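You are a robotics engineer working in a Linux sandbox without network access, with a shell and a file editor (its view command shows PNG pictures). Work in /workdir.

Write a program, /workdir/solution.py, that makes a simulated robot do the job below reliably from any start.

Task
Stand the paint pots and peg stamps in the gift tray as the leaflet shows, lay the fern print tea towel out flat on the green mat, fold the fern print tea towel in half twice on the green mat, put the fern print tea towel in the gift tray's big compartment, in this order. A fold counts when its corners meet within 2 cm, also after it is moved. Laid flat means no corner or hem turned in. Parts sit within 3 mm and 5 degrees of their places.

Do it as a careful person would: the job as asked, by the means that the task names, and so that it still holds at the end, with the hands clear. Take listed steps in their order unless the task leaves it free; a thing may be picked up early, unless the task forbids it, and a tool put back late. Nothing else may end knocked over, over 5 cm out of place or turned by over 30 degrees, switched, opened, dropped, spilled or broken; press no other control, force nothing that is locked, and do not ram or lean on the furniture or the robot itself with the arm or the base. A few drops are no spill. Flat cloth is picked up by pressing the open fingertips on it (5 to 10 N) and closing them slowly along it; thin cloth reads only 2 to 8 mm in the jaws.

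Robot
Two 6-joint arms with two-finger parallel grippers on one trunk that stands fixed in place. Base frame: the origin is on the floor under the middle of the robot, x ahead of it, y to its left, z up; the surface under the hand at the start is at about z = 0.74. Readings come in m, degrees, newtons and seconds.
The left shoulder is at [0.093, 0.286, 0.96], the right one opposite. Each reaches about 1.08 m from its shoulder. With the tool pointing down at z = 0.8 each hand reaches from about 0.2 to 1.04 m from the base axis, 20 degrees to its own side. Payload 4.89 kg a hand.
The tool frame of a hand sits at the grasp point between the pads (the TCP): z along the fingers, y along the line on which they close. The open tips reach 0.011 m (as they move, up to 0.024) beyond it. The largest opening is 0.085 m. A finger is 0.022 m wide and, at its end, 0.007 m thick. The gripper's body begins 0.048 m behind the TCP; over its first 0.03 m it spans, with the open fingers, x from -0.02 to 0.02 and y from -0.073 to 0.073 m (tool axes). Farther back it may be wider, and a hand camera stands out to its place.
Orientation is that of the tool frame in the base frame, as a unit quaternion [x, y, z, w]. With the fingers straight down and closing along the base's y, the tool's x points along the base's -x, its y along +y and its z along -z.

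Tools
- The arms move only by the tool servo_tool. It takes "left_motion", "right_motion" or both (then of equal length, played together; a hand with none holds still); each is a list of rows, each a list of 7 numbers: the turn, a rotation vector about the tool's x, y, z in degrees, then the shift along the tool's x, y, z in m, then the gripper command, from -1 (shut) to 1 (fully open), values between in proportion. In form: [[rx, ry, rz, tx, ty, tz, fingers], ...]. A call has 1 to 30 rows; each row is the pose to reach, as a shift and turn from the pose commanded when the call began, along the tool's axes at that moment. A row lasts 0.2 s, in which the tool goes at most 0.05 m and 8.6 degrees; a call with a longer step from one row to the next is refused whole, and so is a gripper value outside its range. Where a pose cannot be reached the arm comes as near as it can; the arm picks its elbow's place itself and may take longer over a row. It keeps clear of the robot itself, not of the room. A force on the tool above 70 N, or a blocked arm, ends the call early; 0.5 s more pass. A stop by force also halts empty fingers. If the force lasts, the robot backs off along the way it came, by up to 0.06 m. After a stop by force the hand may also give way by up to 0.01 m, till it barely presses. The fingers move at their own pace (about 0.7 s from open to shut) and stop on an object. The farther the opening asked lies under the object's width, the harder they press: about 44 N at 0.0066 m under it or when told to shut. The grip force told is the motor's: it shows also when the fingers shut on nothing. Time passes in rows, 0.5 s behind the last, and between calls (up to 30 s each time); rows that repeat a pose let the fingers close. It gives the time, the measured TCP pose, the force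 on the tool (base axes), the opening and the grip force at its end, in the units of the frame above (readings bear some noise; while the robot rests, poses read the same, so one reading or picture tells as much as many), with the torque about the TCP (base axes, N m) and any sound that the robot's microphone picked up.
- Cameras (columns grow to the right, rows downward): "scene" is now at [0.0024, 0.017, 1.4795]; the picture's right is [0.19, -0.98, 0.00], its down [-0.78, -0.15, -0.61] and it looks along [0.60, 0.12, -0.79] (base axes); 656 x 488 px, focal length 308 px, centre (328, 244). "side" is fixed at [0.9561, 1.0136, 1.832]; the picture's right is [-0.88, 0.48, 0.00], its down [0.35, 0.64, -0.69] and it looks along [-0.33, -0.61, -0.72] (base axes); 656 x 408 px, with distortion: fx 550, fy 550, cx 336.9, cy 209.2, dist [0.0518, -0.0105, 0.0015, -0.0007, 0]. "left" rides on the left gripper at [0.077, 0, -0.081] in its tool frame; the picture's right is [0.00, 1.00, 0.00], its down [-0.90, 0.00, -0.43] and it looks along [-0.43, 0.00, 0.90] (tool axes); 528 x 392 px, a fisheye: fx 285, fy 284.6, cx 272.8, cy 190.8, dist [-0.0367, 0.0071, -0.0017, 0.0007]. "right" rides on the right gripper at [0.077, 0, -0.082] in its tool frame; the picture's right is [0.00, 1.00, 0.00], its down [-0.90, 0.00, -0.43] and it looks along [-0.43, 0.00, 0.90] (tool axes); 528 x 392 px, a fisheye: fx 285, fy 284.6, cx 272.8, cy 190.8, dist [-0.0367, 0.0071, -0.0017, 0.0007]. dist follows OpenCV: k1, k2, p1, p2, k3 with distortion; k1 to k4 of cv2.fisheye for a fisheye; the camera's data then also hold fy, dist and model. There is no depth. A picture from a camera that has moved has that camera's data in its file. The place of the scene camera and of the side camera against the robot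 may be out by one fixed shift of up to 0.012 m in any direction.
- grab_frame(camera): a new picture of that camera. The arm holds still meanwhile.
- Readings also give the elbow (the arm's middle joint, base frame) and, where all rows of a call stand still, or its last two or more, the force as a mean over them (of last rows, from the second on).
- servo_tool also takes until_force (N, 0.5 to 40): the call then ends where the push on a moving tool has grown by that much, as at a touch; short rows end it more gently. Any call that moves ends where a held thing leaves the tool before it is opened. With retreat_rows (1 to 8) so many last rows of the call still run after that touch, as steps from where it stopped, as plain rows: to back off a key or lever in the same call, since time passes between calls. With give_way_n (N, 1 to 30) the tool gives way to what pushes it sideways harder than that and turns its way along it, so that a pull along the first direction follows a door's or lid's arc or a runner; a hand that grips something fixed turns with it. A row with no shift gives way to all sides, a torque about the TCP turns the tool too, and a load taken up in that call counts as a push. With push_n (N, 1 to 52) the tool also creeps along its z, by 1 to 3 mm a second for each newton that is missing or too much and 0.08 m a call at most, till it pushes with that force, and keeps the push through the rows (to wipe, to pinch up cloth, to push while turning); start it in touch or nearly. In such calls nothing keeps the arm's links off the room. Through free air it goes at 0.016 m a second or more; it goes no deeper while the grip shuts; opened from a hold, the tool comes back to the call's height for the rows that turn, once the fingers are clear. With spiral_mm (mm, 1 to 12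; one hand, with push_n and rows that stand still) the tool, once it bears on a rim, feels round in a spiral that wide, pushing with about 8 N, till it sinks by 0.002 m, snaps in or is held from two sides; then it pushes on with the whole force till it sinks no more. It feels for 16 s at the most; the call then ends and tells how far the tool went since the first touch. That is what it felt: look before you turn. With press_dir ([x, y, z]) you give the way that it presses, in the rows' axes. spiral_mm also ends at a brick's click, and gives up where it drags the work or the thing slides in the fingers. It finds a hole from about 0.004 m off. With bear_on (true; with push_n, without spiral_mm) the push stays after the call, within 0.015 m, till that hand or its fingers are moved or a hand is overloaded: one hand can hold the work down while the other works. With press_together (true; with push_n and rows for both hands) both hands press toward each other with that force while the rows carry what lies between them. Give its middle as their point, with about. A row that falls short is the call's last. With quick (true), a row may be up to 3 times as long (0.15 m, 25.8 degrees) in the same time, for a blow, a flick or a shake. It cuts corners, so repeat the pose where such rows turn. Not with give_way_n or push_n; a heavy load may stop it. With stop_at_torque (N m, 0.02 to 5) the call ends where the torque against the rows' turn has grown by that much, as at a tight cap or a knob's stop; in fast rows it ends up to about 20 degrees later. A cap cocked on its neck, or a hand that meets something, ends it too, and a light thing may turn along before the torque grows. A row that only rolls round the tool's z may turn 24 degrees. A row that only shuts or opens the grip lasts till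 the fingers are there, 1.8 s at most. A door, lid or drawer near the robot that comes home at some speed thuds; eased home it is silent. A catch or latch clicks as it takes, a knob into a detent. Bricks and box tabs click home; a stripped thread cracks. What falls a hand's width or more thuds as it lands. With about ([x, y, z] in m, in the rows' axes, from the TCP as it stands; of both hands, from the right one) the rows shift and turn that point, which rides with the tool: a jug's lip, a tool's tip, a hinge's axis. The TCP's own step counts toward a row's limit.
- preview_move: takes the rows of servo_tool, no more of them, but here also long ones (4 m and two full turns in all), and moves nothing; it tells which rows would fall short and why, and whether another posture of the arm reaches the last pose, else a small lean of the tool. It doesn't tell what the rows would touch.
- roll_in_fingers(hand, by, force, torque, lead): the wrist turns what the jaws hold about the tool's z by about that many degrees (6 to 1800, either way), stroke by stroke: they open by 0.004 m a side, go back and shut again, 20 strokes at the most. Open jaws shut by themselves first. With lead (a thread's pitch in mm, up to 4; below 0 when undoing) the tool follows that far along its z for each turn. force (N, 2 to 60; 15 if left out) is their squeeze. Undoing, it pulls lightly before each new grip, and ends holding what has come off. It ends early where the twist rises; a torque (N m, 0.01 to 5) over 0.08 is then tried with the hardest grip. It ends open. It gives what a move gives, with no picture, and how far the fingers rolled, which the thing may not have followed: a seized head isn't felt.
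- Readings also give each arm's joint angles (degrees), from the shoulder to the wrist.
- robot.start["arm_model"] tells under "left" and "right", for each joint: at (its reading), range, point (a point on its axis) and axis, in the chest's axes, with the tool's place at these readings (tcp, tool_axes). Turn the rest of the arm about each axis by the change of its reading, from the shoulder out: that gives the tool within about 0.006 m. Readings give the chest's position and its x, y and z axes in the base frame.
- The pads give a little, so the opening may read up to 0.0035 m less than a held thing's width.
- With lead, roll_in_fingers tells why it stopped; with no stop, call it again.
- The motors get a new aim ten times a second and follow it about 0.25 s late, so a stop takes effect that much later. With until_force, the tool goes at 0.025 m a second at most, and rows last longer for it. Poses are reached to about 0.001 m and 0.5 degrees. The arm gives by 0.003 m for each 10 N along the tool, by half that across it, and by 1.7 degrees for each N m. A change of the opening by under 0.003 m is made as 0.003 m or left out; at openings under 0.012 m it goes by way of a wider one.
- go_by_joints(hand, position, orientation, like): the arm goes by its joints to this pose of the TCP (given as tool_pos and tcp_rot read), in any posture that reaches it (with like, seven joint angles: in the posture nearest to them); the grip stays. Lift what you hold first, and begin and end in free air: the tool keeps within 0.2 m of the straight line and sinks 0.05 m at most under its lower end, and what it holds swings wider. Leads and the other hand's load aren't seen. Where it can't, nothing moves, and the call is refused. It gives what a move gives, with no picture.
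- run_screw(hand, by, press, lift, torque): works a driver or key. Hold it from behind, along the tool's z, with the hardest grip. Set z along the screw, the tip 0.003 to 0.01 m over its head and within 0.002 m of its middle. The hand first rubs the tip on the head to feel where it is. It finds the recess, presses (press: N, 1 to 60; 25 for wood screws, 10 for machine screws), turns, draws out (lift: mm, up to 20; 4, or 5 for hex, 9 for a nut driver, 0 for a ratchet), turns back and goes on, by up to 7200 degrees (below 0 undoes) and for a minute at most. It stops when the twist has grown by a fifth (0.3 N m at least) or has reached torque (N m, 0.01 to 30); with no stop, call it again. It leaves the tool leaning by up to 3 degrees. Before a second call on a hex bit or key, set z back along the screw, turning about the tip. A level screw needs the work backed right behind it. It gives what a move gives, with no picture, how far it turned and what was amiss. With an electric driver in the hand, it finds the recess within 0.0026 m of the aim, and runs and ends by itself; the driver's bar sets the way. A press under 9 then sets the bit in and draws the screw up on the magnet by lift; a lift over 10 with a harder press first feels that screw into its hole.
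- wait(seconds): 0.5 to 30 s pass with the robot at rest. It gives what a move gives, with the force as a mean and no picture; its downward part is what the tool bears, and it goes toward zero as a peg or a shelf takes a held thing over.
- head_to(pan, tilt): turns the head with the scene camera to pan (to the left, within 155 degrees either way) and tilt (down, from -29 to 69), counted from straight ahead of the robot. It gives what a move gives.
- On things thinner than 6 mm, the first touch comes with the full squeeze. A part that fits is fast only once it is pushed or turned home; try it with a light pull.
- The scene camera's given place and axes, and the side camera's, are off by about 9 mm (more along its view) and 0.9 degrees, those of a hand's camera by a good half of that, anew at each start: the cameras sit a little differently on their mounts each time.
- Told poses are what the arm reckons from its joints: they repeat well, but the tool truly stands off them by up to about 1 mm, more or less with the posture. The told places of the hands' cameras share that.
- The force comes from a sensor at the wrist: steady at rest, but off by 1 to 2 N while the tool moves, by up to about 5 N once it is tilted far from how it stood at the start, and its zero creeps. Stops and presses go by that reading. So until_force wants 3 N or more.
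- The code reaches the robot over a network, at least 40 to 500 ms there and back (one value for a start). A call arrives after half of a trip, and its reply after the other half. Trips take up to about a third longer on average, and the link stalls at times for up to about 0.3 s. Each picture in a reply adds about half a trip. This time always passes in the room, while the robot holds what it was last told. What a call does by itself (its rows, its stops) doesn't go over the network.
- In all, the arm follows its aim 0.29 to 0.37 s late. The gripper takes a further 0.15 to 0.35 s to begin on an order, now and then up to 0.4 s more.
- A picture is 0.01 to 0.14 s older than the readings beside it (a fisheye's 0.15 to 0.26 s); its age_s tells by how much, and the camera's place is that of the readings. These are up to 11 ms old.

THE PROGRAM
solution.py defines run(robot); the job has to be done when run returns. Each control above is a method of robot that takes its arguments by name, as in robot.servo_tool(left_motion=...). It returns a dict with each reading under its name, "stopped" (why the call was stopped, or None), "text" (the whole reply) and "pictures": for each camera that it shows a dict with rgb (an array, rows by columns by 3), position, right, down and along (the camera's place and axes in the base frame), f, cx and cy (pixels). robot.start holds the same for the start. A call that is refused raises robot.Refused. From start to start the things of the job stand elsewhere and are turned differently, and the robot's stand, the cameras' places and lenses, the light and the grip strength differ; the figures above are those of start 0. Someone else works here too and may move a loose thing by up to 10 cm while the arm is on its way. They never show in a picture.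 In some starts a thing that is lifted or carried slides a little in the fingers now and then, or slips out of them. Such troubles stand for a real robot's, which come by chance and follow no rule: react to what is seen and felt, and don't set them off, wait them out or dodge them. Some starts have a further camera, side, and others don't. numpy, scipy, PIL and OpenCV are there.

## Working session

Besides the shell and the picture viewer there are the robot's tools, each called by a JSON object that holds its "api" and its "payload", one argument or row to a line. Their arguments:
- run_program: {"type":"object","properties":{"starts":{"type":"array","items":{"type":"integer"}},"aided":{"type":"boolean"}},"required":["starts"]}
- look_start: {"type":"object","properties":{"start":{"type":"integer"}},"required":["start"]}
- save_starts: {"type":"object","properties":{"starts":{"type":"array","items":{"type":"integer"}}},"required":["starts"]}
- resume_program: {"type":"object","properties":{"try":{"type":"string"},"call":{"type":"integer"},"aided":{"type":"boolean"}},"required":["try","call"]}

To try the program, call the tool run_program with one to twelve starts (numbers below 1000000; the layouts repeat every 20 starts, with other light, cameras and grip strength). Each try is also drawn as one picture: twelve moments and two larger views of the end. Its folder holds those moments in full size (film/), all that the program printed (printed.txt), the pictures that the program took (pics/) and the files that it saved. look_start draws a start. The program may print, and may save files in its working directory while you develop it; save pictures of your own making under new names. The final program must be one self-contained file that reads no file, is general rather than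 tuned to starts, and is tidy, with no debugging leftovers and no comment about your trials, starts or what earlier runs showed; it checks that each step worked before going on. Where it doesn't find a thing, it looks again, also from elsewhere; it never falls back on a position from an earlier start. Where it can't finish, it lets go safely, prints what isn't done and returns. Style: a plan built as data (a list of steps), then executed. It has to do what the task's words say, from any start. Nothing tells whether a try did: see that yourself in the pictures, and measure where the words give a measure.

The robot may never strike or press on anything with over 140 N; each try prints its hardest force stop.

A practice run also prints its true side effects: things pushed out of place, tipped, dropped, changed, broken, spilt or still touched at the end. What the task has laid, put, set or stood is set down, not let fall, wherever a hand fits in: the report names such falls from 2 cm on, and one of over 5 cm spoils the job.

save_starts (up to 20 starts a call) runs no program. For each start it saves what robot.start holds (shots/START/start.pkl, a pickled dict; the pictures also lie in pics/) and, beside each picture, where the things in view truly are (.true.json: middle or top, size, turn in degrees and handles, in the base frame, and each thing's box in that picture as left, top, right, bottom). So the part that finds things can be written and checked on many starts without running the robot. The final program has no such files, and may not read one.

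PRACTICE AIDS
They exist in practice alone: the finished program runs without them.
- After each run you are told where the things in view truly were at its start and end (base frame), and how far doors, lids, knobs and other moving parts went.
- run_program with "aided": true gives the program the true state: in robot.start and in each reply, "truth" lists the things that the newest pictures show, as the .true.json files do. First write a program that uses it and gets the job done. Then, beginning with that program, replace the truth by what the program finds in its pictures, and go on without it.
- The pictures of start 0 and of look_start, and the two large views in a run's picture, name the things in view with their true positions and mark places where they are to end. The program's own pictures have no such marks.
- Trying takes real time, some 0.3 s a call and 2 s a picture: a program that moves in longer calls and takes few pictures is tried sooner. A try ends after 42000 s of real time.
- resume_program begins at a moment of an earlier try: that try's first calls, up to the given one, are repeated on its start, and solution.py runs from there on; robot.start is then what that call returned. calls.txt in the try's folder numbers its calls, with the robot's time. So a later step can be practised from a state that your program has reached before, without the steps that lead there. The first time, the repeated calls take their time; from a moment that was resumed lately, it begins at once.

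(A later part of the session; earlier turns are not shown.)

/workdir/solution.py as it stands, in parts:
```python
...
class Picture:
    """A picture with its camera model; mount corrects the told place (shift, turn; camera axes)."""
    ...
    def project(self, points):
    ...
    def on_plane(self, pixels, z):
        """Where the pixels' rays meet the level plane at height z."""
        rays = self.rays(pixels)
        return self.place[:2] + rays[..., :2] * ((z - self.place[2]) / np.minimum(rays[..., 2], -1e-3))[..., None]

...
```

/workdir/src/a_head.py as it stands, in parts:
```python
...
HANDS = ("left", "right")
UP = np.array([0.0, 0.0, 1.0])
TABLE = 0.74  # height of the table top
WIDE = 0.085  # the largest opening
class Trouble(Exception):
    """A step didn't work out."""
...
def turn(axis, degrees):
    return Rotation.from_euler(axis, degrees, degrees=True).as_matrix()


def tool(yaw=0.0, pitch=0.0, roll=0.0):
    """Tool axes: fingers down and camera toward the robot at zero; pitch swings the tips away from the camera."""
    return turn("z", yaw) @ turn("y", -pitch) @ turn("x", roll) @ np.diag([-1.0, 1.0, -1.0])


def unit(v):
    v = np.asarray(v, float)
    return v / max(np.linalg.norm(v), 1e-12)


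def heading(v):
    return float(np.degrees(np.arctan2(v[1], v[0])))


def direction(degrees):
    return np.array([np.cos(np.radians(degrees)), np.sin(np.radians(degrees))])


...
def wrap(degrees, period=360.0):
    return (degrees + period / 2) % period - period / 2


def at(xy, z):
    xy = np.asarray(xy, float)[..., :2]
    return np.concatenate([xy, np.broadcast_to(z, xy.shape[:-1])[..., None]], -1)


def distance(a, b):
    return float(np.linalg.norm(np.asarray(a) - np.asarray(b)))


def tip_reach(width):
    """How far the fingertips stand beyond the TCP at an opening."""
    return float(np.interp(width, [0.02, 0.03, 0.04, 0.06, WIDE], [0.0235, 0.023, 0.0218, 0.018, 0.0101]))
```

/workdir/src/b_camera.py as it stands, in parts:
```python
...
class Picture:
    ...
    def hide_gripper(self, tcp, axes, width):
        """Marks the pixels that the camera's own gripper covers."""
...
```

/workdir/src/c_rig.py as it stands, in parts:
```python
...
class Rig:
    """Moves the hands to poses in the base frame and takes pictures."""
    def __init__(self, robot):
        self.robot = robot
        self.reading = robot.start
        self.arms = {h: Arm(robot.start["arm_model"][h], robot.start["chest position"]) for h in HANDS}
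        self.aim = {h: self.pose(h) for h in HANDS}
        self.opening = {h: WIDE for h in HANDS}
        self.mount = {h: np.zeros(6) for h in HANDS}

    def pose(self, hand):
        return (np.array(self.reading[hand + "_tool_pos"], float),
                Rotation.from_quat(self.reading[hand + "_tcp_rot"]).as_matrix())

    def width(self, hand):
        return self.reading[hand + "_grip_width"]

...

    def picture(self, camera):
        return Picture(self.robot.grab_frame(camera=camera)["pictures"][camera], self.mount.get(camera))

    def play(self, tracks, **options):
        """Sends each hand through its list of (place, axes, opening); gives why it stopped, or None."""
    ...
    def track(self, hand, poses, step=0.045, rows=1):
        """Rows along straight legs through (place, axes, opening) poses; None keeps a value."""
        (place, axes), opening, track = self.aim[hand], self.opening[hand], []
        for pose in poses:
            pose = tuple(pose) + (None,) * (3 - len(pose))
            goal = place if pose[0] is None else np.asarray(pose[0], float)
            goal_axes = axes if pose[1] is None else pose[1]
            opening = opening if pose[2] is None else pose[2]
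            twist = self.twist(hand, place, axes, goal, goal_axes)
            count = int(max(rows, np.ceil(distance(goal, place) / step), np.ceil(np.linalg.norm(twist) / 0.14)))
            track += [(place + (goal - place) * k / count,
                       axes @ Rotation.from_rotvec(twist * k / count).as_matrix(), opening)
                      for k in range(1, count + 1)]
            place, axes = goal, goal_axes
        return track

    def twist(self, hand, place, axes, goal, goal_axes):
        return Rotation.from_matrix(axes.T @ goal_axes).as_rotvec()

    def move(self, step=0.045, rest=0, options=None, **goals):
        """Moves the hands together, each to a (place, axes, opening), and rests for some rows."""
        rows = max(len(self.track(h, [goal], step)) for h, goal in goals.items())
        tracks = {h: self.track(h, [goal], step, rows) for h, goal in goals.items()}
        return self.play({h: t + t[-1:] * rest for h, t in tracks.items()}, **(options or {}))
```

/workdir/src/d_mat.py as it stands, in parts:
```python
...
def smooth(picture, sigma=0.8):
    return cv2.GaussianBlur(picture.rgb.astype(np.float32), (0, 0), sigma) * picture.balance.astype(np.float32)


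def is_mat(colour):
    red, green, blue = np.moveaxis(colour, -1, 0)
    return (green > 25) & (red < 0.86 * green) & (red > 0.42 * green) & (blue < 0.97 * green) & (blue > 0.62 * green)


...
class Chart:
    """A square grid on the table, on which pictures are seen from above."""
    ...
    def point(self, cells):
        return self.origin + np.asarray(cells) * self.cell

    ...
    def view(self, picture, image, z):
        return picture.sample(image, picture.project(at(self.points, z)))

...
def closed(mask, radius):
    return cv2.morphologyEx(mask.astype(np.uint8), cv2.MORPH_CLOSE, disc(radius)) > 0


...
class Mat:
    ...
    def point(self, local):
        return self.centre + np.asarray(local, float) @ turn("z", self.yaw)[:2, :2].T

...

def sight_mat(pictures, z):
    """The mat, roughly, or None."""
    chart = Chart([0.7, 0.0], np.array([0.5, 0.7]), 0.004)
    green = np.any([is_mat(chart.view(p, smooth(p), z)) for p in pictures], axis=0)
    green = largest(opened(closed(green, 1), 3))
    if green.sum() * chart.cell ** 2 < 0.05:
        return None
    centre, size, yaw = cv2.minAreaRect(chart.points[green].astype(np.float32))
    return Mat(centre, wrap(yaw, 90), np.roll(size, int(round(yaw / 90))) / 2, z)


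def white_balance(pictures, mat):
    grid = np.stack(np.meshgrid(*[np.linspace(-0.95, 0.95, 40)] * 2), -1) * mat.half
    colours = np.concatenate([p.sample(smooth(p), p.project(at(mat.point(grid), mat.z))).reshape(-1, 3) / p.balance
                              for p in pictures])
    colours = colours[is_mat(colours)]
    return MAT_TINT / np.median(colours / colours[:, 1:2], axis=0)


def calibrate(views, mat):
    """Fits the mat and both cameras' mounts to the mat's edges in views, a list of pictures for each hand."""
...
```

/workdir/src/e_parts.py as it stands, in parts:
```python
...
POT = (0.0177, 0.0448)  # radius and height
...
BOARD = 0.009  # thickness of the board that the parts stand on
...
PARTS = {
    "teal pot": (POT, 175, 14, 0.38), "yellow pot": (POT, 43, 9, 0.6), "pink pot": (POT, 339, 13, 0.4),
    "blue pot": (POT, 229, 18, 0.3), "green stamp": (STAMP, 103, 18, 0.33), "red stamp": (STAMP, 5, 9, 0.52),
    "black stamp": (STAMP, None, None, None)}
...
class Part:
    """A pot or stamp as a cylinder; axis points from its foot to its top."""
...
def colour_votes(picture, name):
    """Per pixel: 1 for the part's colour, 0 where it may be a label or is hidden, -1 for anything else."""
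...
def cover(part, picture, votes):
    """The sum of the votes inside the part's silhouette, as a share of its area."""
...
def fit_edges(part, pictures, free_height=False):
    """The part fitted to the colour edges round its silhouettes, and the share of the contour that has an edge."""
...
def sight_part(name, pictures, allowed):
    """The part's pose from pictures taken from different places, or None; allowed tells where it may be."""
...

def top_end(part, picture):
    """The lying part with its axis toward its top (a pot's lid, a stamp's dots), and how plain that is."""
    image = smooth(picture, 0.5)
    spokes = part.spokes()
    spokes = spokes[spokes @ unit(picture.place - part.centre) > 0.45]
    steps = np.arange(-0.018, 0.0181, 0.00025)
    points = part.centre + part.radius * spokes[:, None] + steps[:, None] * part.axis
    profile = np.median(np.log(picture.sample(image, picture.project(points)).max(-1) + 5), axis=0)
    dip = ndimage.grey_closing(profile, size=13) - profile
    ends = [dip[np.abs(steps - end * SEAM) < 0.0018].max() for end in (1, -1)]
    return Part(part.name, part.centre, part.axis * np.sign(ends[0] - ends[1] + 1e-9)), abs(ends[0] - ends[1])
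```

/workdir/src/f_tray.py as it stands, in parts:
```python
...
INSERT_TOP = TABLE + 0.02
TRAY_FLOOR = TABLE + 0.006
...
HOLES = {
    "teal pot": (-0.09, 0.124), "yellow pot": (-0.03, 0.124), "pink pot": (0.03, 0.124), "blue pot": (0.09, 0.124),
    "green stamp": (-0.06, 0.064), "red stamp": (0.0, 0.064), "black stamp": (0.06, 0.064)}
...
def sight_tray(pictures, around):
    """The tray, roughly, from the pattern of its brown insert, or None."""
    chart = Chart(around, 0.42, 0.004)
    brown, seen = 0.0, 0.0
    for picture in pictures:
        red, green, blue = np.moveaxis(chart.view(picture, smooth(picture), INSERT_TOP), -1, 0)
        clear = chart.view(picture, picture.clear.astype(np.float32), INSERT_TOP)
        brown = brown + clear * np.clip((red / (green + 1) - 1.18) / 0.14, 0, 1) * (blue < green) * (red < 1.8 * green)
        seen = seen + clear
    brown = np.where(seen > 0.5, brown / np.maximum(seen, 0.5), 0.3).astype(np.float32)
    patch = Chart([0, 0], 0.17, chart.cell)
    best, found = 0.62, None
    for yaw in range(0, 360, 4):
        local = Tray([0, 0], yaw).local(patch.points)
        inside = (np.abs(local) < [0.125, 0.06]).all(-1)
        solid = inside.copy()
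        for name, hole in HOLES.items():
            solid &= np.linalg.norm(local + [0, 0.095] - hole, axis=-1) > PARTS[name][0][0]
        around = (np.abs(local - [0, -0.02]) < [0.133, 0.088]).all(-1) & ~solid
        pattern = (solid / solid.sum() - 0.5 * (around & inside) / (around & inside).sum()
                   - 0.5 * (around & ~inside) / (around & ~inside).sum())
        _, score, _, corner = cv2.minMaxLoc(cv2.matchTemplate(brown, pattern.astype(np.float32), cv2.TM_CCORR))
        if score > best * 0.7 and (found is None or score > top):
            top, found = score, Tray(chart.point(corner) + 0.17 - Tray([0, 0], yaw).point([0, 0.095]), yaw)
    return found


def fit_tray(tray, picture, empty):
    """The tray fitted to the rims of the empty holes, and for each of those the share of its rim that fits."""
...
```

```bash
cd /workdir; python - <<'E'
p='/workdir/src/f_tray.py'; s=open(p).read()
s=s.replace("    best, found = 0.62, None\n","    best, found = 0.45, None\n")
s=s.replace("""        if score > best * 0.7 and (found is None or score > top):
            top, found""","""        if score > best:
            best, found""")
s=s.replace("around = (np.abs(local - [0, -0.02])","plain = (np.abs(local - [0, -0.02])").replace("(around & inside)","(plain & inside)").replace("(around & ~inside)","(plain & ~inside)")
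open(p,'w').write(s)

p='/workdir/src/a_head.py'; s=open(p).read()
s=s.replace('''def unit(v):''','''def yaw_of(axes):
    return float(np.degrees(np.arctan2(-axes[0, 1], axes[1, 1])))


def between(first, last, share):
    """Tool axes part of the way from first to last, turning by way of zero yaw, where the wrist has room."""
    yaws = yaw_of(first), yaw_of(last)
    lean, last_lean = turn("z", -yaws[0]) @ first, turn("z", -yaws[1]) @ last
    change = Rotation.from_matrix(lean.T @ last_lean).as_rotvec()
    return turn("z", yaws[0] + share * (yaws[1] - yaws[0])) @ lean @ Rotation.from_rotvec(share * change).as_matrix()


def unit(v):''')
open(p,'w').write(s)

p='/workdir/src/c_rig.py'; s=open(p).read()
s=s.replace('''        self.mount = {h: np.zeros(6) for h in HANDS}
''','''        self.mount = {h: np.zeros(6) for h in HANDS}
        self.balance = {h: np.ones(3) for h in HANDS}
''')
s=s.replace('''    def picture(self, camera):
        return Picture(self.robot.grab_frame(camera=camera)["pictures"][camera], self.mount.get(camera))
''','''    def picture(self, hand):
        picture = Picture(self.robot.grab_frame(camera=hand)["pictures"][hand], self.mount[hand], self.balance[hand])
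        picture.hide_gripper(*self.pose(hand), self.width(hand))
        return picture
''')
a=s.index("            twist = self.twist("); b=s.index("    def move(")
s=s[:a]+'''            angle = 10 * Rotation.from_matrix(axes.T @ between(axes, goal_axes, 0.1)).magnitude()
            count = int(max(rows, np.ceil(distance(goal, place) / step), np.ceil(angle / 0.135)))
            track += [(place + (goal - place) * k / count, between(axes, goal_axes, k / count), opening)
                      for k in range(1, count + 1)]
            place, axes = goal, goal_axes
        return track

    def go(self, hand, *poses, step=0.045, rest=0, **options):
        """Moves one hand through the poses and rests for some rows."""
        track = self.track(hand, poses, step)
        return self.play({hand: track + track[-1:] * rest}, **options)

    def grip(self, hand, opening):
        return self.go(hand, (None, None, opening))

    def rise(self, hand, z, **options):
        place = self.aim[hand][0]
        return self.go(hand, (at(place, z),), **options) if place[2] < z - 0.001 else None

'''+s[b:]
open(p,'w').write(s)
E
cat > src/g_bench.py <<'E'
# ---------------------------------------------------------------- getting one's bearings

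SIDE = {"left": 1, "right": -1}
OTHER = {"left": "right", "right": "left"}
CRUISE = TABLE + 0.15  # a height of the TCP that clears everything on the table


class Bench:
    """The robot at its table, and what it knows of the things on it."""

    def __init__(self, robot):
        self.rig = Rig(robot)
        self.mat = self.tray = None
        self.loose = {}
        self.packed = []

    def get_bearings(self):
        """Finds the mat, calibrates the hand cameras on its edges and finds the tray."""
        rig, views, mat = self.rig, {h: [] for h in HANDS}, None
        for ahead, aside in ((0.6, 0.33), (0.75, 0.22), (0.5, 0.22)):
            rig.move(rest=1, **{h: ([ahead, SIDE[h] * aside, 1.1], tool(0, -15), WIDE) for h in HANDS})
            for hand in HANDS:
                views[hand].append(rig.picture(hand))
            mat = sight_mat(views["left"] + views["right"])
            if mat is not None and mat.half.min() > 0.16:
                break
        if mat is None:
            raise Trouble("the green mat isn't to be seen")
        for back, aside, height, yaw, pitch in ((0.06, 0.2, 0.24, 0, -15), (0.1, 0.22, 0.17, 80, -10), (0.1, 0.22, 0.17, -80, -10)):
            rig.move(rest=1, **{h: (at(mat.point([-back, SIDE[h] * aside]), TABLE + height), tool(SIDE[h] * yaw, pitch))
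                                for h in HANDS})
            for hand in HANDS:
                views[hand].append(rig.picture(hand))
        for hand in HANDS:
            rig.balance[hand] = white_balance(views[hand], mat)
            for picture in views[hand]:
                picture.balance = rig.balance[hand]
        self.mat, rig.mount, misfit = calibrate(views, mat)
        if misfit > 1.0:
            raise Trouble("the hand cameras don't agree on the mat's edges")
        self.tray = sight_tray(views["left"], self.mat.point([0, 0.4]))

    def parking(self, hand):
        return at(self.mat.point([-0.1, SIDE[hand] * 0.42]), TABLE + 0.24), tool(0, -10)

    def park(self, hand):
        if distance(self.rig.aim[hand][0], self.parking(hand)[0]) > 0.01:
            self.rig.rise(hand, CRUISE)
            self.rig.go(hand, self.parking(hand))

    def travel(self, hand, place, axes, opening=None, height=CRUISE, rest=1):
        """Takes a hand up, across and down to a pose, while the other one gets out of the way."""
        rig, other = self.rig, OTHER[hand]
        start, place = rig.aim[hand][0], np.asarray(place, float)
        legs = [(at(start, height),)] if start[2] < height - 0.002 and distance(start[:2], place[:2]) > 0.03 else []
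        if place[2] < height - 0.002 and distance(start[:2], place[:2]) > 0.03:
            legs.append((at(place, height), axes, opening))
        tracks = {hand: rig.track(hand, legs + [(place, axes, opening)])}
        tracks[hand] += tracks[hand][-1:] * rest
        there = rig.aim[other][0]
        if SIDE[hand] * (place[1] - there[1]) < 0.42 and distance(there, self.parking(other)[0]) > 0.01:
            tracks[other] = rig.track(other, [(at(there, max(there[2], CRUISE)),), self.parking(other)])
            if SIDE[hand] * (start[1] - there[1]) < 0.42:
                tracks[hand] = [(*rig.aim[hand], rig.opening[hand])] * len(tracks[other]) + tracks[hand]
            else:
                tracks[hand] = [(*rig.aim[hand], rig.opening[hand])] * 4 + tracks[hand]
        return rig.play(tracks)

    def look(self, hand, spot, height=0.26, yaw=0.0):
        """A picture from above a spot on the table, or from as near to it as the hand gets."""
        axes = tool(yaw, -12)
        place = at(np.asarray(spot, float) + 0.05 * direction(yaw), TABLE + height)
        for _ in range(12):
            if self.rig.room(hand, place, axes) > 4:
                break
            place = place + at(0.03 * unit(self.parking(hand)[0][:2] - place[:2]), 0.0)
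        self.travel(hand, place, axes, WIDE if self.rig.opening[hand] > 0.02 or self.rig.width(hand) < 0.001 else None)
        return self.rig.picture(hand)


E
cat > src/h_pack.py <<'E'
# ---------------------------------------------------------------- standing the parts in the tray

BITE = 0.02  # how far the fingertips reach down a standing part
LEANS = (-50.0, 40.0)  # the tool's pitch as it takes a lying part, and as it sets that part down upright
SWEEP = (("right", (0.02, -0.4), (0.04, -0.27)), ("right", (0.04, -0.1), (0.02, 0.04)),
         ("left", (0.04, 0.12), (0.02, 0.26)), ("left", (0.04, 0.4), (0.02, 0.54)),
         ("right", (-0.1, -0.5), (0.1, -0.52)), ("right", (-0.1, -0.2), (0.12, -0.18)))


class Packer:
    """Gets the parts upright, hands them from the right hand to the left by way of the mat, and seats them."""

    def __init__(self, bench):
        self.bench, self.rig = bench, bench.rig

    def may_hold_part(self, spot):
        ahead, aside = self.bench.mat.local(spot)
        return -0.23 < ahead < 0.26 and abs(aside) < 0.7

    def notice(self, pictures):
        """Notes the loose parts that the pictures show, and gives their names."""
        bench, seen = self.bench, []
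        for name in PARTS:
            if name not in bench.packed:
                taken = [bench.loose[n].centre[:2] for n in seen] + [bench.tray.hole(n) for n in bench.packed]
                part = sight_part(name, pictures, lambda spot: self.may_hold_part(spot)
                                  and all(distance(spot, other) > 0.024 for other in taken))
                if part is not None:
                    bench.loose[name] = part
                    seen.append(name)
        return seen

    def search(self, name):
        """Looks the table over, beginning where the part was last known."""
        bench = self.bench
        last = bench.loose.pop(name, None)
        sweep = list(SWEEP)
        if last is not None:
            sweep.sort(key=lambda view: distance(bench.mat.point(np.mean(view[1:], axis=0)), last.centre[:2]))
        for hand, *spots in sweep:
            if name in self.notice([bench.look(hand, bench.mat.point(spot)) for spot in spots]):
                return
        raise Trouble(f"the {name} isn't to be seen")

    def find_tray(self):
        bench, pictures = self.bench, []
        for spot in ((0.0, 0.42), (0.06, 0.52), (-0.08, 0.36)):
            pictures.append(bench.look("left", bench.mat.point(spot), 0.34))
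            bench.tray = sight_tray(pictures, bench.mat.point([0, 0.4]))
            if bench.tray is not None:
                return
        raise Trouble("the tray isn't to be seen")

    def obstacles(self, but):
        """(middle, radius) of the other parts."""
        bench = self.bench
        circles = [(p.centre[:2], p.radius + 0.009 * p.lying) for n, p in bench.loose.items() if n != but]
        return circles + [(bench.tray.hole(n), PARTS[n][0][0]) for n in bench.packed if n != but]

    def finger_room(self, name, spot, yaw):
        """The least gap between the other parts and the fingers, opened round this part."""
        inner = PARTS[name][0][0] + 0.009
        gaps = [0.012]
        for middle, radius in self.obstacles(name):
            along, across = np.abs((middle - spot) @ turn("z", yaw)[:2, :2])
            gaps.append(np.hypot(max(along - 0.011, 0), max(across - inner - 0.013, inner - across, 0)) - radius)
        return min(gaps)

    def best_yaw(self, hand, name, spots, yaws):
        """The yaw with most room for fingers and arm at all the spots, or None where the hand can't get there."""
        def merit(yaw):
            room = min(self.rig.room(hand, at(s, z), tool(yaw)) for s in spots for z in (TABLE + 0.03, CRUISE))
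            return min(self.finger_room(name, s, yaw) for s in spots) - 2e-5 * abs(yaw) - (room < 4)

        yaw = max(yaws, key=merit)
        return yaw if merit(yaw) > -0.5 else None

    def grasp_yaw(self, hand, part):
        if part.lying:
            yaws = [y for y in (wrap(heading(part.axis)), wrap(heading(-part.axis))) if abs(y) < 120]
        else:
            yaws = range(-90, 91, 10)
        return self.best_yaw(hand, part.name, [part.centre[:2]], yaws)

    def hover(self, hand, name):
        """Brings the hand over the part and measures it from there; None if it isn't as it was."""
        bench, rig = self.bench, self.rig
        for _ in range(4):
            known = bench.loose[name]
            yaw = self.grasp_yaw(hand, known)
            if yaw is None:
                return None
            bench.travel(hand, at(known.centre, known.centre[2] + known.rise + 0.055), tool(yaw), 2 * known.radius + 0.018)
            picture = rig.picture(hand)
            if name not in self.notice([picture]):
                self.search(name)
                return None
            part = bench.loose[name] = measure_part(bench.loose[name], picture)
            if part.lying != known.lying:
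                return None
            turned = abs(wrap(heading(part.axis) - yaw, 180)) if part.lying else 0
            if distance(part.centre, known.centre) < 0.014 and turned < 15 and (
                    self.finger_room(name, part.centre[:2], yaw) > 0.002 or self.grasp_yaw(hand, part) == yaw):
                return part, picture, yaw
        return None

    def take(self, hand, part, place, axes):
        """Comes in along the fingers, grips the part and checks that it is held."""
        rig = self.rig
        back = np.clip((rig.aim[hand][0][2] - place[2]) / -axes[2, 2], 0.04, 0.08)
        if rig.go(hand, (place - back * axes[:, 2], axes), (place,), step=0.02, rest=1):
            raise Trouble(f"the way to the {part.name} is blocked")
        rig.grip(hand, 2 * part.radius - 0.006)
        if abs(rig.width(hand) - 2 * part.radius + 0.001) > 0.0035:
            raise Trouble(f"the fingers missed the {part.name}")

    def carry(self, hand, part, place, axes, height):
        """Carries the part, and notes where to look for it should it slip out."""
        stopped = self.bench.travel(hand, place, axes, height=height)
        self.bench.loose[part.name] = Part(part.name, at(self.rig.pose(hand)[0], TABLE + part.height / 2))
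        if stopped or self.rig.width(hand) < 2 * part.radius - 0.0048:
            raise Trouble(f"the {part.name} slipped out")

    def lower(self, hand, z, force=4.0):
        """Lowers the hand gently till what it holds touches, at most to z; tells whether it touched."""
        return bool(self.rig.go(hand, (at(self.rig.aim[hand][0], z),), step=0.0025, until_force=force))

    def release(self, hand, part):
        rig = self.rig
        rig.grip(hand, 2 * part.radius + 0.016)
        place, axes = rig.aim[hand]
        rig.go(hand, (place - 0.05 * axes[:, 2],), step=0.025)

    def free_spot(self, hand, name):
        """A bare spot on the mat that both hands reach, far from the towel and the other parts."""
        bench = self.bench
        picture = bench.look(hand, bench.mat.point([0, 0.08 * SIDE[hand] + 0.05]))
        chart = Chart(bench.mat.centre, 0.3, 0.004)
        local = bench.mat.local(chart.points)
        hidden = chart.view(picture, picture.clear.astype(np.float32), TABLE) < 0.99
        bare = closed(is_mat(chart.view(picture, smooth(picture), TABLE)), 2) & ~hidden
        beside = (np.abs(local) > bench.mat.half - 0.012).any(-1)
        room = ndimage.distance_transform_edt(bare | beside) * chart.cell
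        for middle, radius in self.obstacles(name):
            room = np.minimum(room, np.linalg.norm(chart.points - middle, axis=-1) - radius)
        merit = np.minimum(room, 0.11) - 0.15 * np.linalg.norm(local - [-0.08, 0.12], axis=-1)
        merit[(np.abs(local) > bench.mat.half - [0.08, 0.11]).any(-1)] = -1
        for index in np.argsort(-merit.ravel())[:3000:20]:
            spot = chart.points.reshape(-1, 2)[index]
            if all(self.rig.room(h, at(spot, CRUISE), tool()) > 8 for h in HANDS):
                return spot
        raise Trouble("there is no free spot on the mat")

    def pass_on(self, hand, part, yaw, spot):
        """Moves a standing part to the spot."""
        height = part.height - BITE + tip_reach(2 * part.radius)
        self.take(hand, part, at(part.centre, part.centre[2] - part.rise + height), tool(yaw))
        self.carry(hand, part, at(spot, TABLE + height + 0.02), tool(yaw), TABLE + height + 0.09)
        self.lower(hand, TABLE + height - 0.006)
        self.release(hand, part)
        self.bench.loose[part.name] = Part(part.name, at(spot, TABLE + part.rise))

    def righting_yaw(self, hand, spot):
        """The way a lying part's top has to point for the hand to stand it up at the spot."""
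        def room(yaw):
            return min(self.rig.room(hand, at(spot, z), tool(yaw, pitch))
                       for pitch in (LEANS[0], 0, LEANS[1]) for z in (TABLE + 0.03, TABLE + 0.12))

        return max((-90, -75, -60, 60, 75, 90), key=room)

    def lay_out(self, hand, part, yaw, spot):
        """Moves a lying part to the spot and lays it so that the hand can stand it up."""
        height = 0.0115 + tip_reach(2 * part.radius)
        yaw += wrap(heading(part.axis) - yaw, 180)
        goal = self.righting_yaw(hand, spot)
        self.take(hand, part, at(part.centre, part.centre[2] - part.rise + height), tool(yaw))
        final = wrap(yaw + goal - heading(part.axis))
        self.carry(hand, part, at(spot, TABLE + height + 0.02), tool(final), TABLE + height + 0.09)
        self.lower(hand, TABLE + height - 0.006)
        self.release(hand, part)
        self.bench.loose[part.name] = Part(part.name, at(spot, TABLE + part.rise), at(direction(goal), 0.0))

    def stand_up(self, hand, part):
        """Takes a lying part aslant, turns it upright and sets it down where it lay."""
        yaw = heading(part.axis)
        first, last = tool(yaw, LEANS[0]), tool(yaw, LEANS[1])
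        offset = 0.011 * part.axis + 0.008 * UP
        self.rig.go(hand, (part.centre + offset - 0.075 * first[:, 2] + 0.02 * UP, first))
        self.take(hand, part, part.centre + offset, first)
        place = at(part.centre, TABLE + part.height / 2) + last @ first.T @ offset
        self.carry(hand, part, part.centre + offset + 0.04 * UP, first, 0.0)
        self.carry(hand, part, place + 0.02 * UP, last, 0.0)
        self.lower(hand, place[2] - 0.006)
        self.release(hand, part)
        self.rig.rise(hand, CRUISE)
        self.bench.loose[part.name] = Part(part.name, at(part.centre, TABLE + part.height / 2))

    def sight_hole(self, name, yaw, height):
        """Measures the part's hole from just beside it."""
        bench, rig = self.bench, self.rig
        empty = [n for n in HOLES if n not in bench.packed]
        for _ in range(3):
            spot = bench.tray.hole(name) + 0.04 * direction(yaw)
            if bench.travel("left", at(spot, height + 0.01), tool(yaw), height=height):
                raise Trouble(f"the {name} slipped out")
            picture = rig.picture("left")
            tray, shares = fit_tray(bench.tray, picture, empty)
            if shares[name] > 0.35 and np.median(list(shares.values())) > 0.2:
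                moved, bench.tray = distance(tray.hole(name), bench.tray.hole(name)), tray
                if moved < 0.008:
                    return tray.hole(name)
            else:
                bench.travel("left", at(bench.tray.centre, TABLE + 0.3), tool(0, -12))
                bench.tray = sight_tray([rig.picture("left")], bench.tray.centre) or bench.tray
        raise Trouble(f"the {name}'s hole isn't to be seen")

    def insert(self, part, yaw):
        """Takes a standing part with the left hand and seats it in its hole."""
        bench, rig, name = self.bench, self.rig, part.name
        height = part.height - BITE + tip_reach(2 * part.radius)
        self.take("left", part, at(part.centre, part.centre[2] - part.rise + height), tool(yaw))
        yaw = self.best_yaw("left", name, [bench.tray.hole(name)], [yaw] + list(range(-90, 91, 15))) or 0
        high = TRAY_FLOOR + POT[1] + 0.014 + height
        self.carry("left", part, at(bench.tray.hole(name) + 0.04 * direction(yaw), high + 0.01), tool(yaw), high)
        hole = self.sight_hole(name, yaw, high)
        if rig.go("left", (at(hole, high),), (at(hole, INSERT_TOP + height + 0.014),), step=0.02, rest=1):
            raise Trouble(f"the {name} slipped out")
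        self.lower("left", TRAY_FLOOR + height - 0.004)
        if rig.pose("left")[0][2] > TRAY_FLOOR + height + 0.006:
            rig.go("left", (None,), rest=2, push_n=10, spiral_mm=4)
        self.release("left", part)
        bench.loose[name] = Part(name, at(hole, TRAY_FLOOR + part.rise))
        rig.go("left", (at(hole + 0.02 * direction(yaw), TRAY_FLOOR + part.height + 0.06),), rest=1)
        return self.is_seated(name, rig.picture("left"))

    def is_seated(self, name, picture):
        goal = Part(name, at(self.bench.tray.hole(name), TRAY_FLOOR + PARTS[name][0][1] / 2))
        part, share = fit_edges(goal, [picture], free_height=True)
        score, area = cover(part, picture, colour_votes(picture, name))
        return share > 0.4 and score > 0.1 * area and distance(part.centre, goal.centre) < 0.005

    def advance(self, name):
        """Does the next thing that the part needs; tells whether it is in its hole now."""
        bench = self.bench
        if name not in bench.loose:
            self.search(name)
        known = bench.loose[name]
        ahead, aside = bench.mat.local(known.centre)
        hand = "left" if aside > (0.2 if known.lying else -0.1) and self.grasp_yaw("left", known) is not None else "right"
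        if bench.relay is None:
            bench.relay = self.free_spot(hand, name)
        sight = self.hover(hand, name)
        if sight is None:
            return False
        part, picture, yaw = sight
        if part.lying:
            part = top_end(part, picture)[0]
            if distance(part.centre[:2], bench.relay) < 0.04 and abs(wrap(heading(part.axis) - self.righting_yaw(hand, bench.relay))) < 25:
                self.stand_up(hand, part)
            else:
                self.lay_out(hand, part, yaw, bench.relay)
        elif hand == "right":
            self.pass_on(hand, part, yaw, bench.relay)
        else:
            return self.insert(part, yaw)
        return False

    def pack(self, name):
        """Stands one part in its hole."""
        bench = self.bench
        if bench.tray is None:
            self.find_tray()
        for _ in range(14):
            try:
                if self.advance(name):
                    bench.packed.append(name)
                    del bench.loose[name]
                    return
            except Trouble as trouble:
                print(f"{trouble}; looking again")
                bench.let_go()
                self.search(name)
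        raise Trouble(f"the {name} isn't in its hole")


E
python - <<'E'
p='/workdir/src/e_parts.py'; s=open(p).read()
s=s.replace('''def top_end(''','''def measure_part(part, picture):
    """The part's exact pose from a close picture, on whichever level it rests."""
    free = fit_edges(part, [picture], free_height=True)[0]
    levels = (TABLE, TABLE + BOARD) if part.lying else (TABLE, TRAY_FLOOR, TABLE + BOARD, INSERT_TOP)
    foot = free.centre[2] - free.rise + 0.002 * part.lying
    z = min(levels, key=lambda level: abs(level - foot) + 0.002 * (level == TRAY_FLOOR)) + free.rise
    return fit_edges(Part(part.name, at(picture.on_plane(picture.project(free.centre), z), z), free.axis), [picture])[0]


def top_end(''')
open(p,'w').write(s)
p='/workdir/src/d_mat.py'; s=open(p).read()
s=s.replace("def sight_mat(pictures, z):","def sight_mat(pictures):").replace("chart.view(p, smooth(p), z)) for p in pictures]","chart.view(p, smooth(p), TABLE)) for p in pictures]").replace("int(round(yaw / 90))) / 2, z)","int(round(yaw / 90))) / 2, TABLE)")
open(p,'w').write(s)
p='/workdir/src/g_bench.py'; s=open(p).read()
s=s.replace("self.mat = self.tray = None","self.mat = self.tray = self.relay = None")
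s+='''    def let_go(self):
        """Sets down whatever the hands hold, opens them and lifts them clear."""
        rig = self.rig
        for hand in HANDS:
            if rig.width(hand) > max(rig.opening[hand], 0) + 0.0008 and rig.opening[hand] < 0.04:
                rig.go(hand, (at(rig.aim[hand][0], TABLE + 0.03),), step=0.005, until_force=5)
            if rig.opening[hand] < 0.05:
                rig.grip(hand, 0.052)
            rig.rise(hand, CRUISE)


'''
s=s.replace("        return self.rig.picture(hand)\n\n\n    def let_go","        return self.rig.picture(hand)\n\n    def let_go")
open(p,'w').write(s)
E
cat > src/z_dev.py <<'E'
# ======== development hooks
import json as _json, time as _time, pickle as _pickle
np.set_printoptions(precision=1, suppress=True, linewidth=200)
_log = open('log.txt', 'w')
TRUTH = {}
_state = dict(n=0, calls=0, t0=_time.time())
def log(*a):
    print(f"[{_state.get('t', 0):6.1f} c{_state['calls']}]", *a, file=_log, flush=True)
class Spy:
    def __init__(self, robot):
        self._r = robot; self.start = robot.start; self.Refused = robot.Refused; self.note(robot.start)
    def note(self, rep):
        tr = rep.get('truth') or []
        for t in (tr['things'] if isinstance(tr, dict) else tr): TRUTH[t['name']] = t
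        if 't' in rep: _state['t'] = rep['t']
    def __getattr__(self, name):
        f = getattr(self._r, name)
        def call(**k):
            rep = f(**k); _state['calls'] += 1; self.note(rep); self.last = rep
            if rep.get('stopped') or 'spiral_mm' in k or 'ound' in rep.get('text', ''):
                hands = [h for h in HANDS if h + '_motion' in k]
                log('   stop:', str(rep.get('stopped'))[:200], [l for l in rep['text'].split('\n') if 'ound' in l or 'spiral' in l or 'felt' in l][:2] if not rep.get('stopped') else '',
                    *[(np.round(rep[h + '_tool_pos'], 4).tolist(), rep[h + '_wrist_force'], rep[h + '_grip_width']) for h in hands])
            return rep
        return call
_picture = Rig.picture
def _spy_picture(self, hand):
    p = _picture(self, hand); d = self.robot.last['pictures'][hand]
    _state['n'] += 1; name = f"p{_state['n']:03d}_{hand}"; p.name = name
    cv2.imwrite(name + '.png', p.rgb[..., ::-1])
    j = {k: (v.tolist() if hasattr(v, 'tolist') else v) for k, v in d.items() if k != 'rgb'}
    j.update(tcp=self.pose(hand)[0].tolist(), tcp_axes=self.pose(hand)[1].tolist(), width=self.width(hand), mount=self.mount[hand].tolist(), balance=self.balance[hand].tolist(), truth=TRUTH)
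    _json.dump(j, open(name + '.json', 'w')); log('   pic', name)
    return p
Rig.picture = _spy_picture
def true_of(name):
    for n, t in TRUTH.items():
        if n.split()[0] == name.split()[0] and n.split()[-1] == name.split()[-1]: return t
def show(v):
    if isinstance(v, Part):
        t = true_of(v.name); e = f" err {(v.centre - t['centre']) * 1000} tilt {t['tilt']}" if t else ''
        return f"<{v.name} {'L%d' % heading(v.axis) if v.lying else 'S'} {np.round(v.centre * 1000)}{e}>"
    if isinstance(v, Picture): return getattr(v, 'name', 'pic')
    if isinstance(v, np.ndarray): return str(v * 1000) if v.ndim == 1 and v.size < 7 else f'arr{v.shape}'
    if isinstance(v, (list, tuple)): return '(' + ', '.join(show(x) for x in v[:8]) + ')'
    if isinstance(v, float): return f'{v:.4g}'
    return str(v)[:100] if isinstance(v, (str, int, bool, np.bool_, type(None), dict)) else type(v).__name__
def trace(cls, *names):
    for n in names:
        def wrapper(self, *a, _f=getattr(cls, n), _n=n, **k):
            log(_n, show(a))
            try: r = _f(self, *a, **k)
            except Trouble as e: log(_n, 'TROUBLE', e); raise
            if r is not None: log('  ', _n, '->', show(r))
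            return r
        setattr(cls, n, wrapper)
E
cat > exp/parts1.py <<'E'
trace(Packer, 'search', 'hover', 'pass_on', 'lay_out', 'stand_up', 'insert', 'sight_hole', 'is_seated', 'free_spot')
def run(robot):
    bench = Bench(Spy(robot)); packer = Packer(bench)
    bench.get_bearings(); log('mounts', *[show(m) for m in bench.rig.mount.values()])
    for name in HOLES:
        try: packer.pack(name)
        except Trouble as e: print('FAILED', e); bench.let_go()
    for h in HANDS: bench.park(h)
    print('packed', len(bench.packed), 't', _state['t'], 'real', round(_time.time() - _state['t0']))
E
cat > build.sh <<'E'
#!/bin/bash
# usage: build.sh exp/file.py  (dev build)
cd /workdir; cat src/[a-x]_*.py src/z_dev.py $1 > solution.py; python -m py_compile solution.py && wc -l solution.py
E
chmod +x build.sh; ./build.sh exp/parts1.py; python -m pyflakes solution.py 2>&1 | head
```

```text
1160 solution.py
python3.13: No module named pyflakes
```

{"api": "run_program", "payload": {
  "starts": [1,17],
  "aided": true
}}

```text
start 1: the program ran to its end; ended at 938 s after 540 calls; force stops 0; side effects: none; picture: runs/013_start1/film.png
truly, at the start (base frame, m): gift tray middle [0.741, 0.354, 0.754], turned -82.0 degrees; teal fabric paint pot middle [0.872, -0.479, 0.771], turned -79.0 degrees; yellow fabric paint pot middle [0.606, -0.507, 0.758], turned 84.0 degrees; pink fabric paint pot middle [0.614, -0.401, 0.758], turned -90.0 degrees; blue fabric paint pot middle [0.802, -0.499, 0.771], turned 179.0 degrees; green peg stamp middle [0.753, -0.48, 0.771], turned 90.0 degrees; red peg stamp middle [0.877, -0.412, 0.771], turned -120.0 degrees; black peg stamp middle [0.776, -0.392, 0.771], turned -137.0 degrees; fern print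 tea towel middle [0.816, -0.126, 0.76], its own corners [[0.923, -0.08, 0.748], [0.858, -0.169, 0.741], [0.746, -0.212, 0.741], [0.753, 0.009, 0.741]], 24% lying open; green mat top [0.775, -0.08, 0.74], turned -90.0 degrees; gift tray's big compartment top [0.682, 0.346, 0.745], turned -82.0 degrees; small parts board middle [0.785, -0.44, 0.744], turned -90.0 degrees
truly, at the end (base frame, m): gift tray middle [0.739, 0.356, 0.754], turned -82.0 degrees; teal fabric paint pot middle [0.85, 0.462, 0.767], turned -80.0 degrees; yellow fabric paint pot middle [0.859, 0.402, 0.767], turned -138.0 degrees; pink fabric paint pot middle [0.614, -0.401, 0.758], turned -90.0 degrees; blue fabric paint pot middle [0.874, 0.283, 0.767], turned 179.0 degrees; green peg stamp middle [0.795, 0.425, 0.767], turned 36.0 degrees; red peg stamp middle [0.803, 0.365, 0.767], turned -149.0 degrees; black peg stamp middle [0.81, 0.306, 0.767], turned -166.0 degrees; fern print tea towel middle [0.816, -0.126, 0.76], its own corners [[0.923, -0.08, 0.748], [0.858, -0.169, 0.741], [0.746, -0.212, 0.741], [0.753, 0.009, 0.741]], 24% lying open; green mat top [0.775, -0.08, 0.74], turned -90.0 degrees; gift tray's big compartment top [0.679, 0.348, 0.745], turned -82.0 degrees; small parts board middle [0.785, -0.44, 0.744], turned -90.0 degrees
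FAILED the pink pot isn't in its hole
FAILED the green stamp isn't in its hole
the black stamp isn't to be seen; looking again
the black stamp isn't to be seen; looking again
FAILED the black stamp isn't to be seen
packed 4 t 938.0 real 910

start 17: the program ran to its end; ended at 579 s after 343 calls; force stops 0; side effects: none; picture: runs/013_start17/film.png
truly, at the start (base frame, m): gift tray middle [0.775, 0.519, 0.754], turned 101.0 degrees; teal fabric paint pot middle [0.765, -0.25, 0.771], turned -90.0 degrees; yellow fabric paint pot middle [0.563, -0.394, 0.758], turned -59.0 degrees; pink fabric paint pot middle [0.617, -0.161, 0.758], turned -4.0 degrees; blue fabric paint pot middle [0.799, -0.335, 0.771], turned -15.0 degrees; green peg stamp middle [0.736, -0.312, 0.771], turned -105.0 degrees; red peg stamp middle [0.7, -0.365, 0.771], turned 138.0 degrees; black peg stamp middle [0.703, -0.25, 0.771], turned 170.0 degrees; fern print tea towel middle [0.703, 0.005, 0.756], its own corners [[0.804, 0.092, 0.741], [0.76, -0.022, 0.741], [0.616, -0.08, 0.741], [0.645, 0.094, 0.753]], 31% lying open; green mat top [0.725, 0.07, 0.74], turned -90.0 degrees; gift tray's big compartment top [0.834, 0.531, 0.745], turned 101.0 degrees; small parts board middle [0.735, -0.29, 0.744], turned -90.0 degrees
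truly, at the end (base frame, m): gift tray middle [0.775, 0.519, 0.754], turned 102.0 degrees; teal fabric paint pot middle [0.672, 0.406, 0.767], turned -90.0 degrees; yellow fabric paint pot middle [0.66, 0.465, 0.767], turned -6.0 degrees; pink fabric paint pot middle [0.648, 0.525, 0.767], turned -114.0 degrees; blue fabric paint pot middle [0.636, 0.583, 0.767], turned -59.0 degrees; green peg stamp middle [0.725, 0.447, 0.767], turned -93.0 degrees; red peg stamp middle [0.713, 0.506, 0.767], turned 93.0 degrees; black peg stamp middle [0.701, 0.565, 0.767], turned 126.0 degrees; fern print tea towel middle [0.703, 0.005, 0.756], its own corners [[0.804, 0.092, 0.741], [0.76, -0.022, 0.741], [0.616, -0.08, 0.741], [0.645, 0.094, 0.753]], 31% lying open; green mat top [0.725, 0.07, 0.74], turned -90.0 degrees; gift tray's big compartment top [0.834, 0.531, 0.745], turned 102.0 degrees; small parts board middle [0.735, -0.29, 0.744], turned -90.0 degrees
the fingers missed the yellow pot; looking again
the fingers missed the pink pot; looking again
the fingers missed the green stamp; looking again
FAILED the green stamp isn't in its hole
packed 6 t 579.2 real 562
```

```bash
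cd /workdir; grep -v ' pic ' runs/013_start1/log.txt | cut -c1-260 | sed -n 1,42p; echo ...; grep -v ' pic ' runs/013_start1/log.txt | grep -n 'green' | cut -c1-220 | sed -n 1,22p
```

```text
[  15.0 c12] mounts [ 0.1  2.5 -3.7  4.  14.1 -3.5] [ 5.1  3.5 -5.6 -7.8 -4.1 -6.4]
[  15.0 c12] search (teal pot)
[  21.3 c16] free_spot (right, teal pot)
[  25.8 c18]    free_spot -> [667.6  67.4]
[  25.8 c18] hover (right, teal pot)
[  29.2 c20]    hover -> (<teal pot S [ 872. -480.  771.] err [-0.1 -1.4  0.4] tilt 0>, p012_right, 0)
[  29.2 c20] pass_on (right, <teal pot S [ 872. -480.  771.] err [-0.1 -1.4  0.4] tilt 0>, 0, [667.6  67.4])
[  40.3 c24]    stop: stopped in row 11 (right hand): the force on the tool changed by as much as was asked; the commanded pose now lies on the row's line, as far along as the tool got  ([0.667, 0.0673, 0.7873], [0.4, -0.2, 1.2], 0.0356)
[  43.0 c26] hover (left, teal pot)
[  48.8 c28]    hover -> (<teal pot S [668.  67. 762.] err [0.9 0.4 0.4] tilt 0>, p013_left, 0)
[  48.8 c28] insert (<teal pot S [668.  67. 762.] err [0.9 0.4 0.4] tilt 0>, 0)
[  57.0 c31] sight_hole (teal pot, 0, 0.852)
[  58.2 c33]    sight_hole -> [852.9 459.5]
[  64.3 c35]    stop: stopped in row 13 (left hand): the force on the tool changed by as much as was asked; the commanded pose now lies on the row's line, as far along as the tool got  ([0.8535, 0.4595, 0.7914], [0.0, 0.8, 1.1], 0.0356)
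[  68.4 c39] is_seated (teal pot, p015_left)
[  68.4 c39]    is_seated -> True
[  68.4 c39]    insert -> True
[  68.4 c39] search (yellow pot)
[  77.1 c47] hover (right, yellow pot)
[  82.0 c49]    hover -> (<yellow pot L-4 [ 606. -508.  758.] err [ 0.1 -1.3 -0.3] tilt 90>, p020_right, -6.683)
[  82.0 c49] lay_out (right, <yellow pot L175 [ 606. -508.  758.] err [ 0.1 -1.3 -0.3] tilt 90>, -6.683, [667.6  67.4])
[  95.4 c53]    stop: stopped in row 11 (right hand): the force on the tool changed by as much as was asked; the commanded pose now lies on the row's line, as far along as the tool got  ([0.6674, 0.068, 0.7733], [-0.1, 0.0, 1.7], 0.0356)
[  98.0 c55] hover (right, yellow pot)
[ 103.8 c57]    hover -> (<yellow pot L-60 [668.  69. 758.] err [ 0.3 -0.4 -0.3] tilt 90>, p021_right, -60)
[ 103.8 c57] stand_up (right, <yellow pot L-60 [668.  69. 758.] err [ 0.3 -0.4 -0.3] tilt 90>)
[ 118.0 c63]    stop: stopped in row 11 (right hand): the force on the tool changed by as much as was asked; the commanded pose now lies on the row's line, as far along as the tool got  ([0.6649, 0.075, 0.7741], [-1.0, -1.1, 3.5], 0.036)
[ 122.1 c66] hover (left, yellow pot)
[ 127.9 c68]    hover -> (<yellow pot S [669.  68. 762.] err [1.  0.5 0.4] tilt 0>, p022_left, 0)
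[ 127.9 c68] insert (<yellow pot S [669.  68. 762.] err [1.  0.5 0.4] tilt 0>, 0)
[ 135.8 c71] sight_hole (yellow pot, -45, 0.852)
[ 137.0 c73]    sight_hole -> [860.6 400.1]
[ 143.0 c75]    stop: stopped in row 13 (left hand): the force on the tool changed by as much as was asked; the commanded pose now lies on the row's line, as far along as the tool got  ([0.861, 0.4002, 0.7919], [-0.4, 0.4, 1.2], 0.036)
[ 147.0 c79] is_seated (yellow pot, p024_left)
[ 147.0 c79]    is_seated -> True
[ 147.0 c79]    insert -> True
[ 147.0 c79] hover (right, pink pot)
[ 149.6 c81] search (pink pot)
[ 159.7 c89] hover (right, pink pot)
[ 163.6 c91] search (pink pot)
[ 173.8 c99] hover (right, pink pot)
[ 177.6 c101] search (pink pot)
[ 187.8 c109] hover (right, pink pot)
...
77:[ 390.7 c241] hover (right, green stamp)
78:[ 392.9 c243]    hover -> (<green stamp S [ 753. -481.  771.] err [ 0.1 -1.4 -0.1] tilt 0>, p099_right, 0)
79:[ 392.9 c243] pass_on (right, <green stamp S [ 753. -481.  771.] err [ 0.1 -1.4 -0.1] tilt 0>, 0, [667.6  67.4])
81:[ 408.5 c249] hover (left, green stamp)
82:[ 414.4 c251]    hover -> (<green stamp S [667.  68. 762.] err [ 0.4 -0.1 -0.1] tilt 0>, p100_left, 0)
83:[ 414.4 c251] insert (<green stamp S [667.  68. 762.] err [ 0.4 -0.1 -0.1] tilt 0>, 0)
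84:[ 422.1 c254] sight_hole (green stamp, 0, 0.8516)
87:[ 433.1 c262] is_seated (green stamp, p102_left)
90:[ 433.1 c262] hover (left, green stamp)
91:[ 434.7 c264] search (green stamp)
92:[ 439.6 c268] hover (left, green stamp)
93:[ 442.0 c270]    hover -> (<green stamp S [799. 423. 762.] err [ 3.5  0.5 -5.1] tilt 0>, p106_left, 0)
94:[ 442.0 c270] insert (<green stamp S [799. 423. 762.] err [ 3.5  0.5 -5.1] tilt 0>, 0)
95:[ 448.1 c273] sight_hole (green stamp, 0, 0.8516)
99:[ 476.3 c282] is_seated (green stamp, p108_left)
102:[ 476.3 c282] hover (left, green stamp)
103:[ 477.9 c284] hover (left, green stamp)
104:[ 479.6 c286]    hover -> (<green stamp L11 [804. 428. 764.] err [ 4.7  1.8 -7.4] tilt 43>, p110_left, 7.402)
105:[ 479.6 c286] lay_out (left, <green stamp L11 [804. 428. 764.] err [ 4.7  1.8 -7.4] tilt 43>, 7.402, [667.6  67.4])
107:[ 494.0 c292] hover (right, green stamp)
108:[ 504.9 c296]    hover -> (<green stamp L84 [662.  63. 755.] err [ 0.8 -1.2 -0.4] tilt 90>, p112_right, 84.26)
109:[ 504.9 c296] lay_out (right, <green stamp L84 [662.  63. 755.] err [ 0.8 -1.2 -0.4] tilt 90>, 84.26, [667.6  67.4])
```

```bash
cd /workdir; grep -B4 -A1 'TROUBLE' runs/013_start17/log.txt | cut -c1-220; grep -h 'stop:' runs/013_start*/log.txt | cut -c1-250 | grep -v 'touch' | head; grep -c . runs/013_start17/calls.txt
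```

```text
[ 167.0 c101] hover (left, yellow pot)
[ 168.2 c103]    pic p036_left
[ 168.2 c103]    hover -> (<yellow pot S [647. 206. 762.] err [-0.1  0.2  0.4] tilt 0>, p036_left, 0)
[ 168.2 c103] insert (<yellow pot S [647. 206. 762.] err [-0.1  0.2  0.4] tilt 0>, 0)
[ 172.6 c105] insert TROUBLE the fingers missed the yellow pot
[ 175.3 c107] search (yellow pot)
--
[ 267.6 c151] hover (left, pink pot)
[ 268.6 c153]    pic p045_left
[ 268.6 c153]    hover -> (<pink pot S [646. 207. 762.] err [-0.1  0.3  0.4] tilt 0>, p045_left, 0)
[ 268.6 c153] insert (<pink pot S [646. 207. 762.] err [-0.1  0.3  0.4] tilt 0>, 0)
[ 272.2 c155] insert TROUBLE the fingers missed the pink pot
[ 274.9 c157] search (pink pot)
--
[ 362.9 c203] hover (left, green stamp)
[ 368.8 c205]    pic p056_left
[ 368.8 c205]    hover -> (<green stamp S [646. 206. 762.] err [ 0.7 -0.4 -0.1] tilt 0>, p056_left, 0)
[ 368.8 c205] insert (<green stamp S [646. 206. 762.] err [ 0.7 -0.4 -0.1] tilt 0>, 0)
[ 372.6 c207] insert TROUBLE the fingers missed the green stamp
[ 376.9 c210] search (green stamp)
[  40.3 c24]    stop: stopped in row 11 (right hand): the force on the tool changed by as much as was asked; the commanded pose now lies on the row's line, as far along as the tool got  ([0.667, 0.0673, 0.7873], [0.4, -0.2, 1.2], 0.0356)
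[  64.3 c35]    stop: stopped in row 13 (left hand): the force on the tool changed by as much as was asked; the commanded pose now lies on the row's line, as far along as the tool got  ([0.8535, 0.4595, 0.7914], [0.0, 0.8, 1.1], 0.0356)
[  95.4 c53]    stop: stopped in row 11 (right hand): the force on the tool changed by as much as was asked; the commanded pose now lies on the row's line, as far along as the tool got  ([0.6674, 0.068, 0.7733], [-0.1, 0.0, 1.7], 0.0356)
[ 118.0 c63]    stop: stopped in row 11 (right hand): the force on the tool changed by as much as was asked; the commanded pose now lies on the row's line, as far along as the tool got  ([0.6649, 0.075, 0.7741], [-1.0, -1.1, 3.5], 0.036)
[ 143.0 c75]    stop: stopped in row 13 (left hand): the force on the tool changed by as much as was asked; the commanded pose now lies on the row's line, as far along as the tool got  ([0.861, 0.4002, 0.7919], [-0.4, 0.4, 1.2], 0.036)
[ 363.4 c226]    stop: stopped in row 11 (right hand): the force on the tool changed by as much as was asked; the commanded pose now lies on the row's line, as far along as the tool got  ([0.6672, 0.0673, 0.7876], [-0.2, 0.3, 0.7], 0.036)
[ 386.9 c237]    stop: stopped in row 13 (left hand): the force on the tool changed by as much as was asked; the commanded pose now lies on the row's line, as far along as the tool got  ([0.8765, 0.2812, 0.7929], [-0.3, 0.1, 1.2], 0.036)
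[ 405.7 c247]    stop: stopped in row 11 (right hand): the force on the tool changed by as much as was asked; the commanded pose now lies on the row's line, as far along as the tool got  ([0.6678, 0.0676, 0.7873], [-0.6, 0.6, 0.5], 0.03)
[ 429.2 c258]    stop: stopped in row 13 (left hand): the force on the tool changed by as much as was asked; the commanded pose now lies on the row's line, as far along as the tool got  ([0.7975, 0.4221, 0.7921], [-0.9, -0.2, 2.1], 0.03)
[ 454.4 c277]    stop: stopped in row 10 (left hand): the force on the tool changed by as much as was asked; the commanded pose now lies on the row's line, as far along as the tool got  ([0.7978, 0.4224, 0.8019], [-0.2, -0.2, 2.3], 0.03)
343
```

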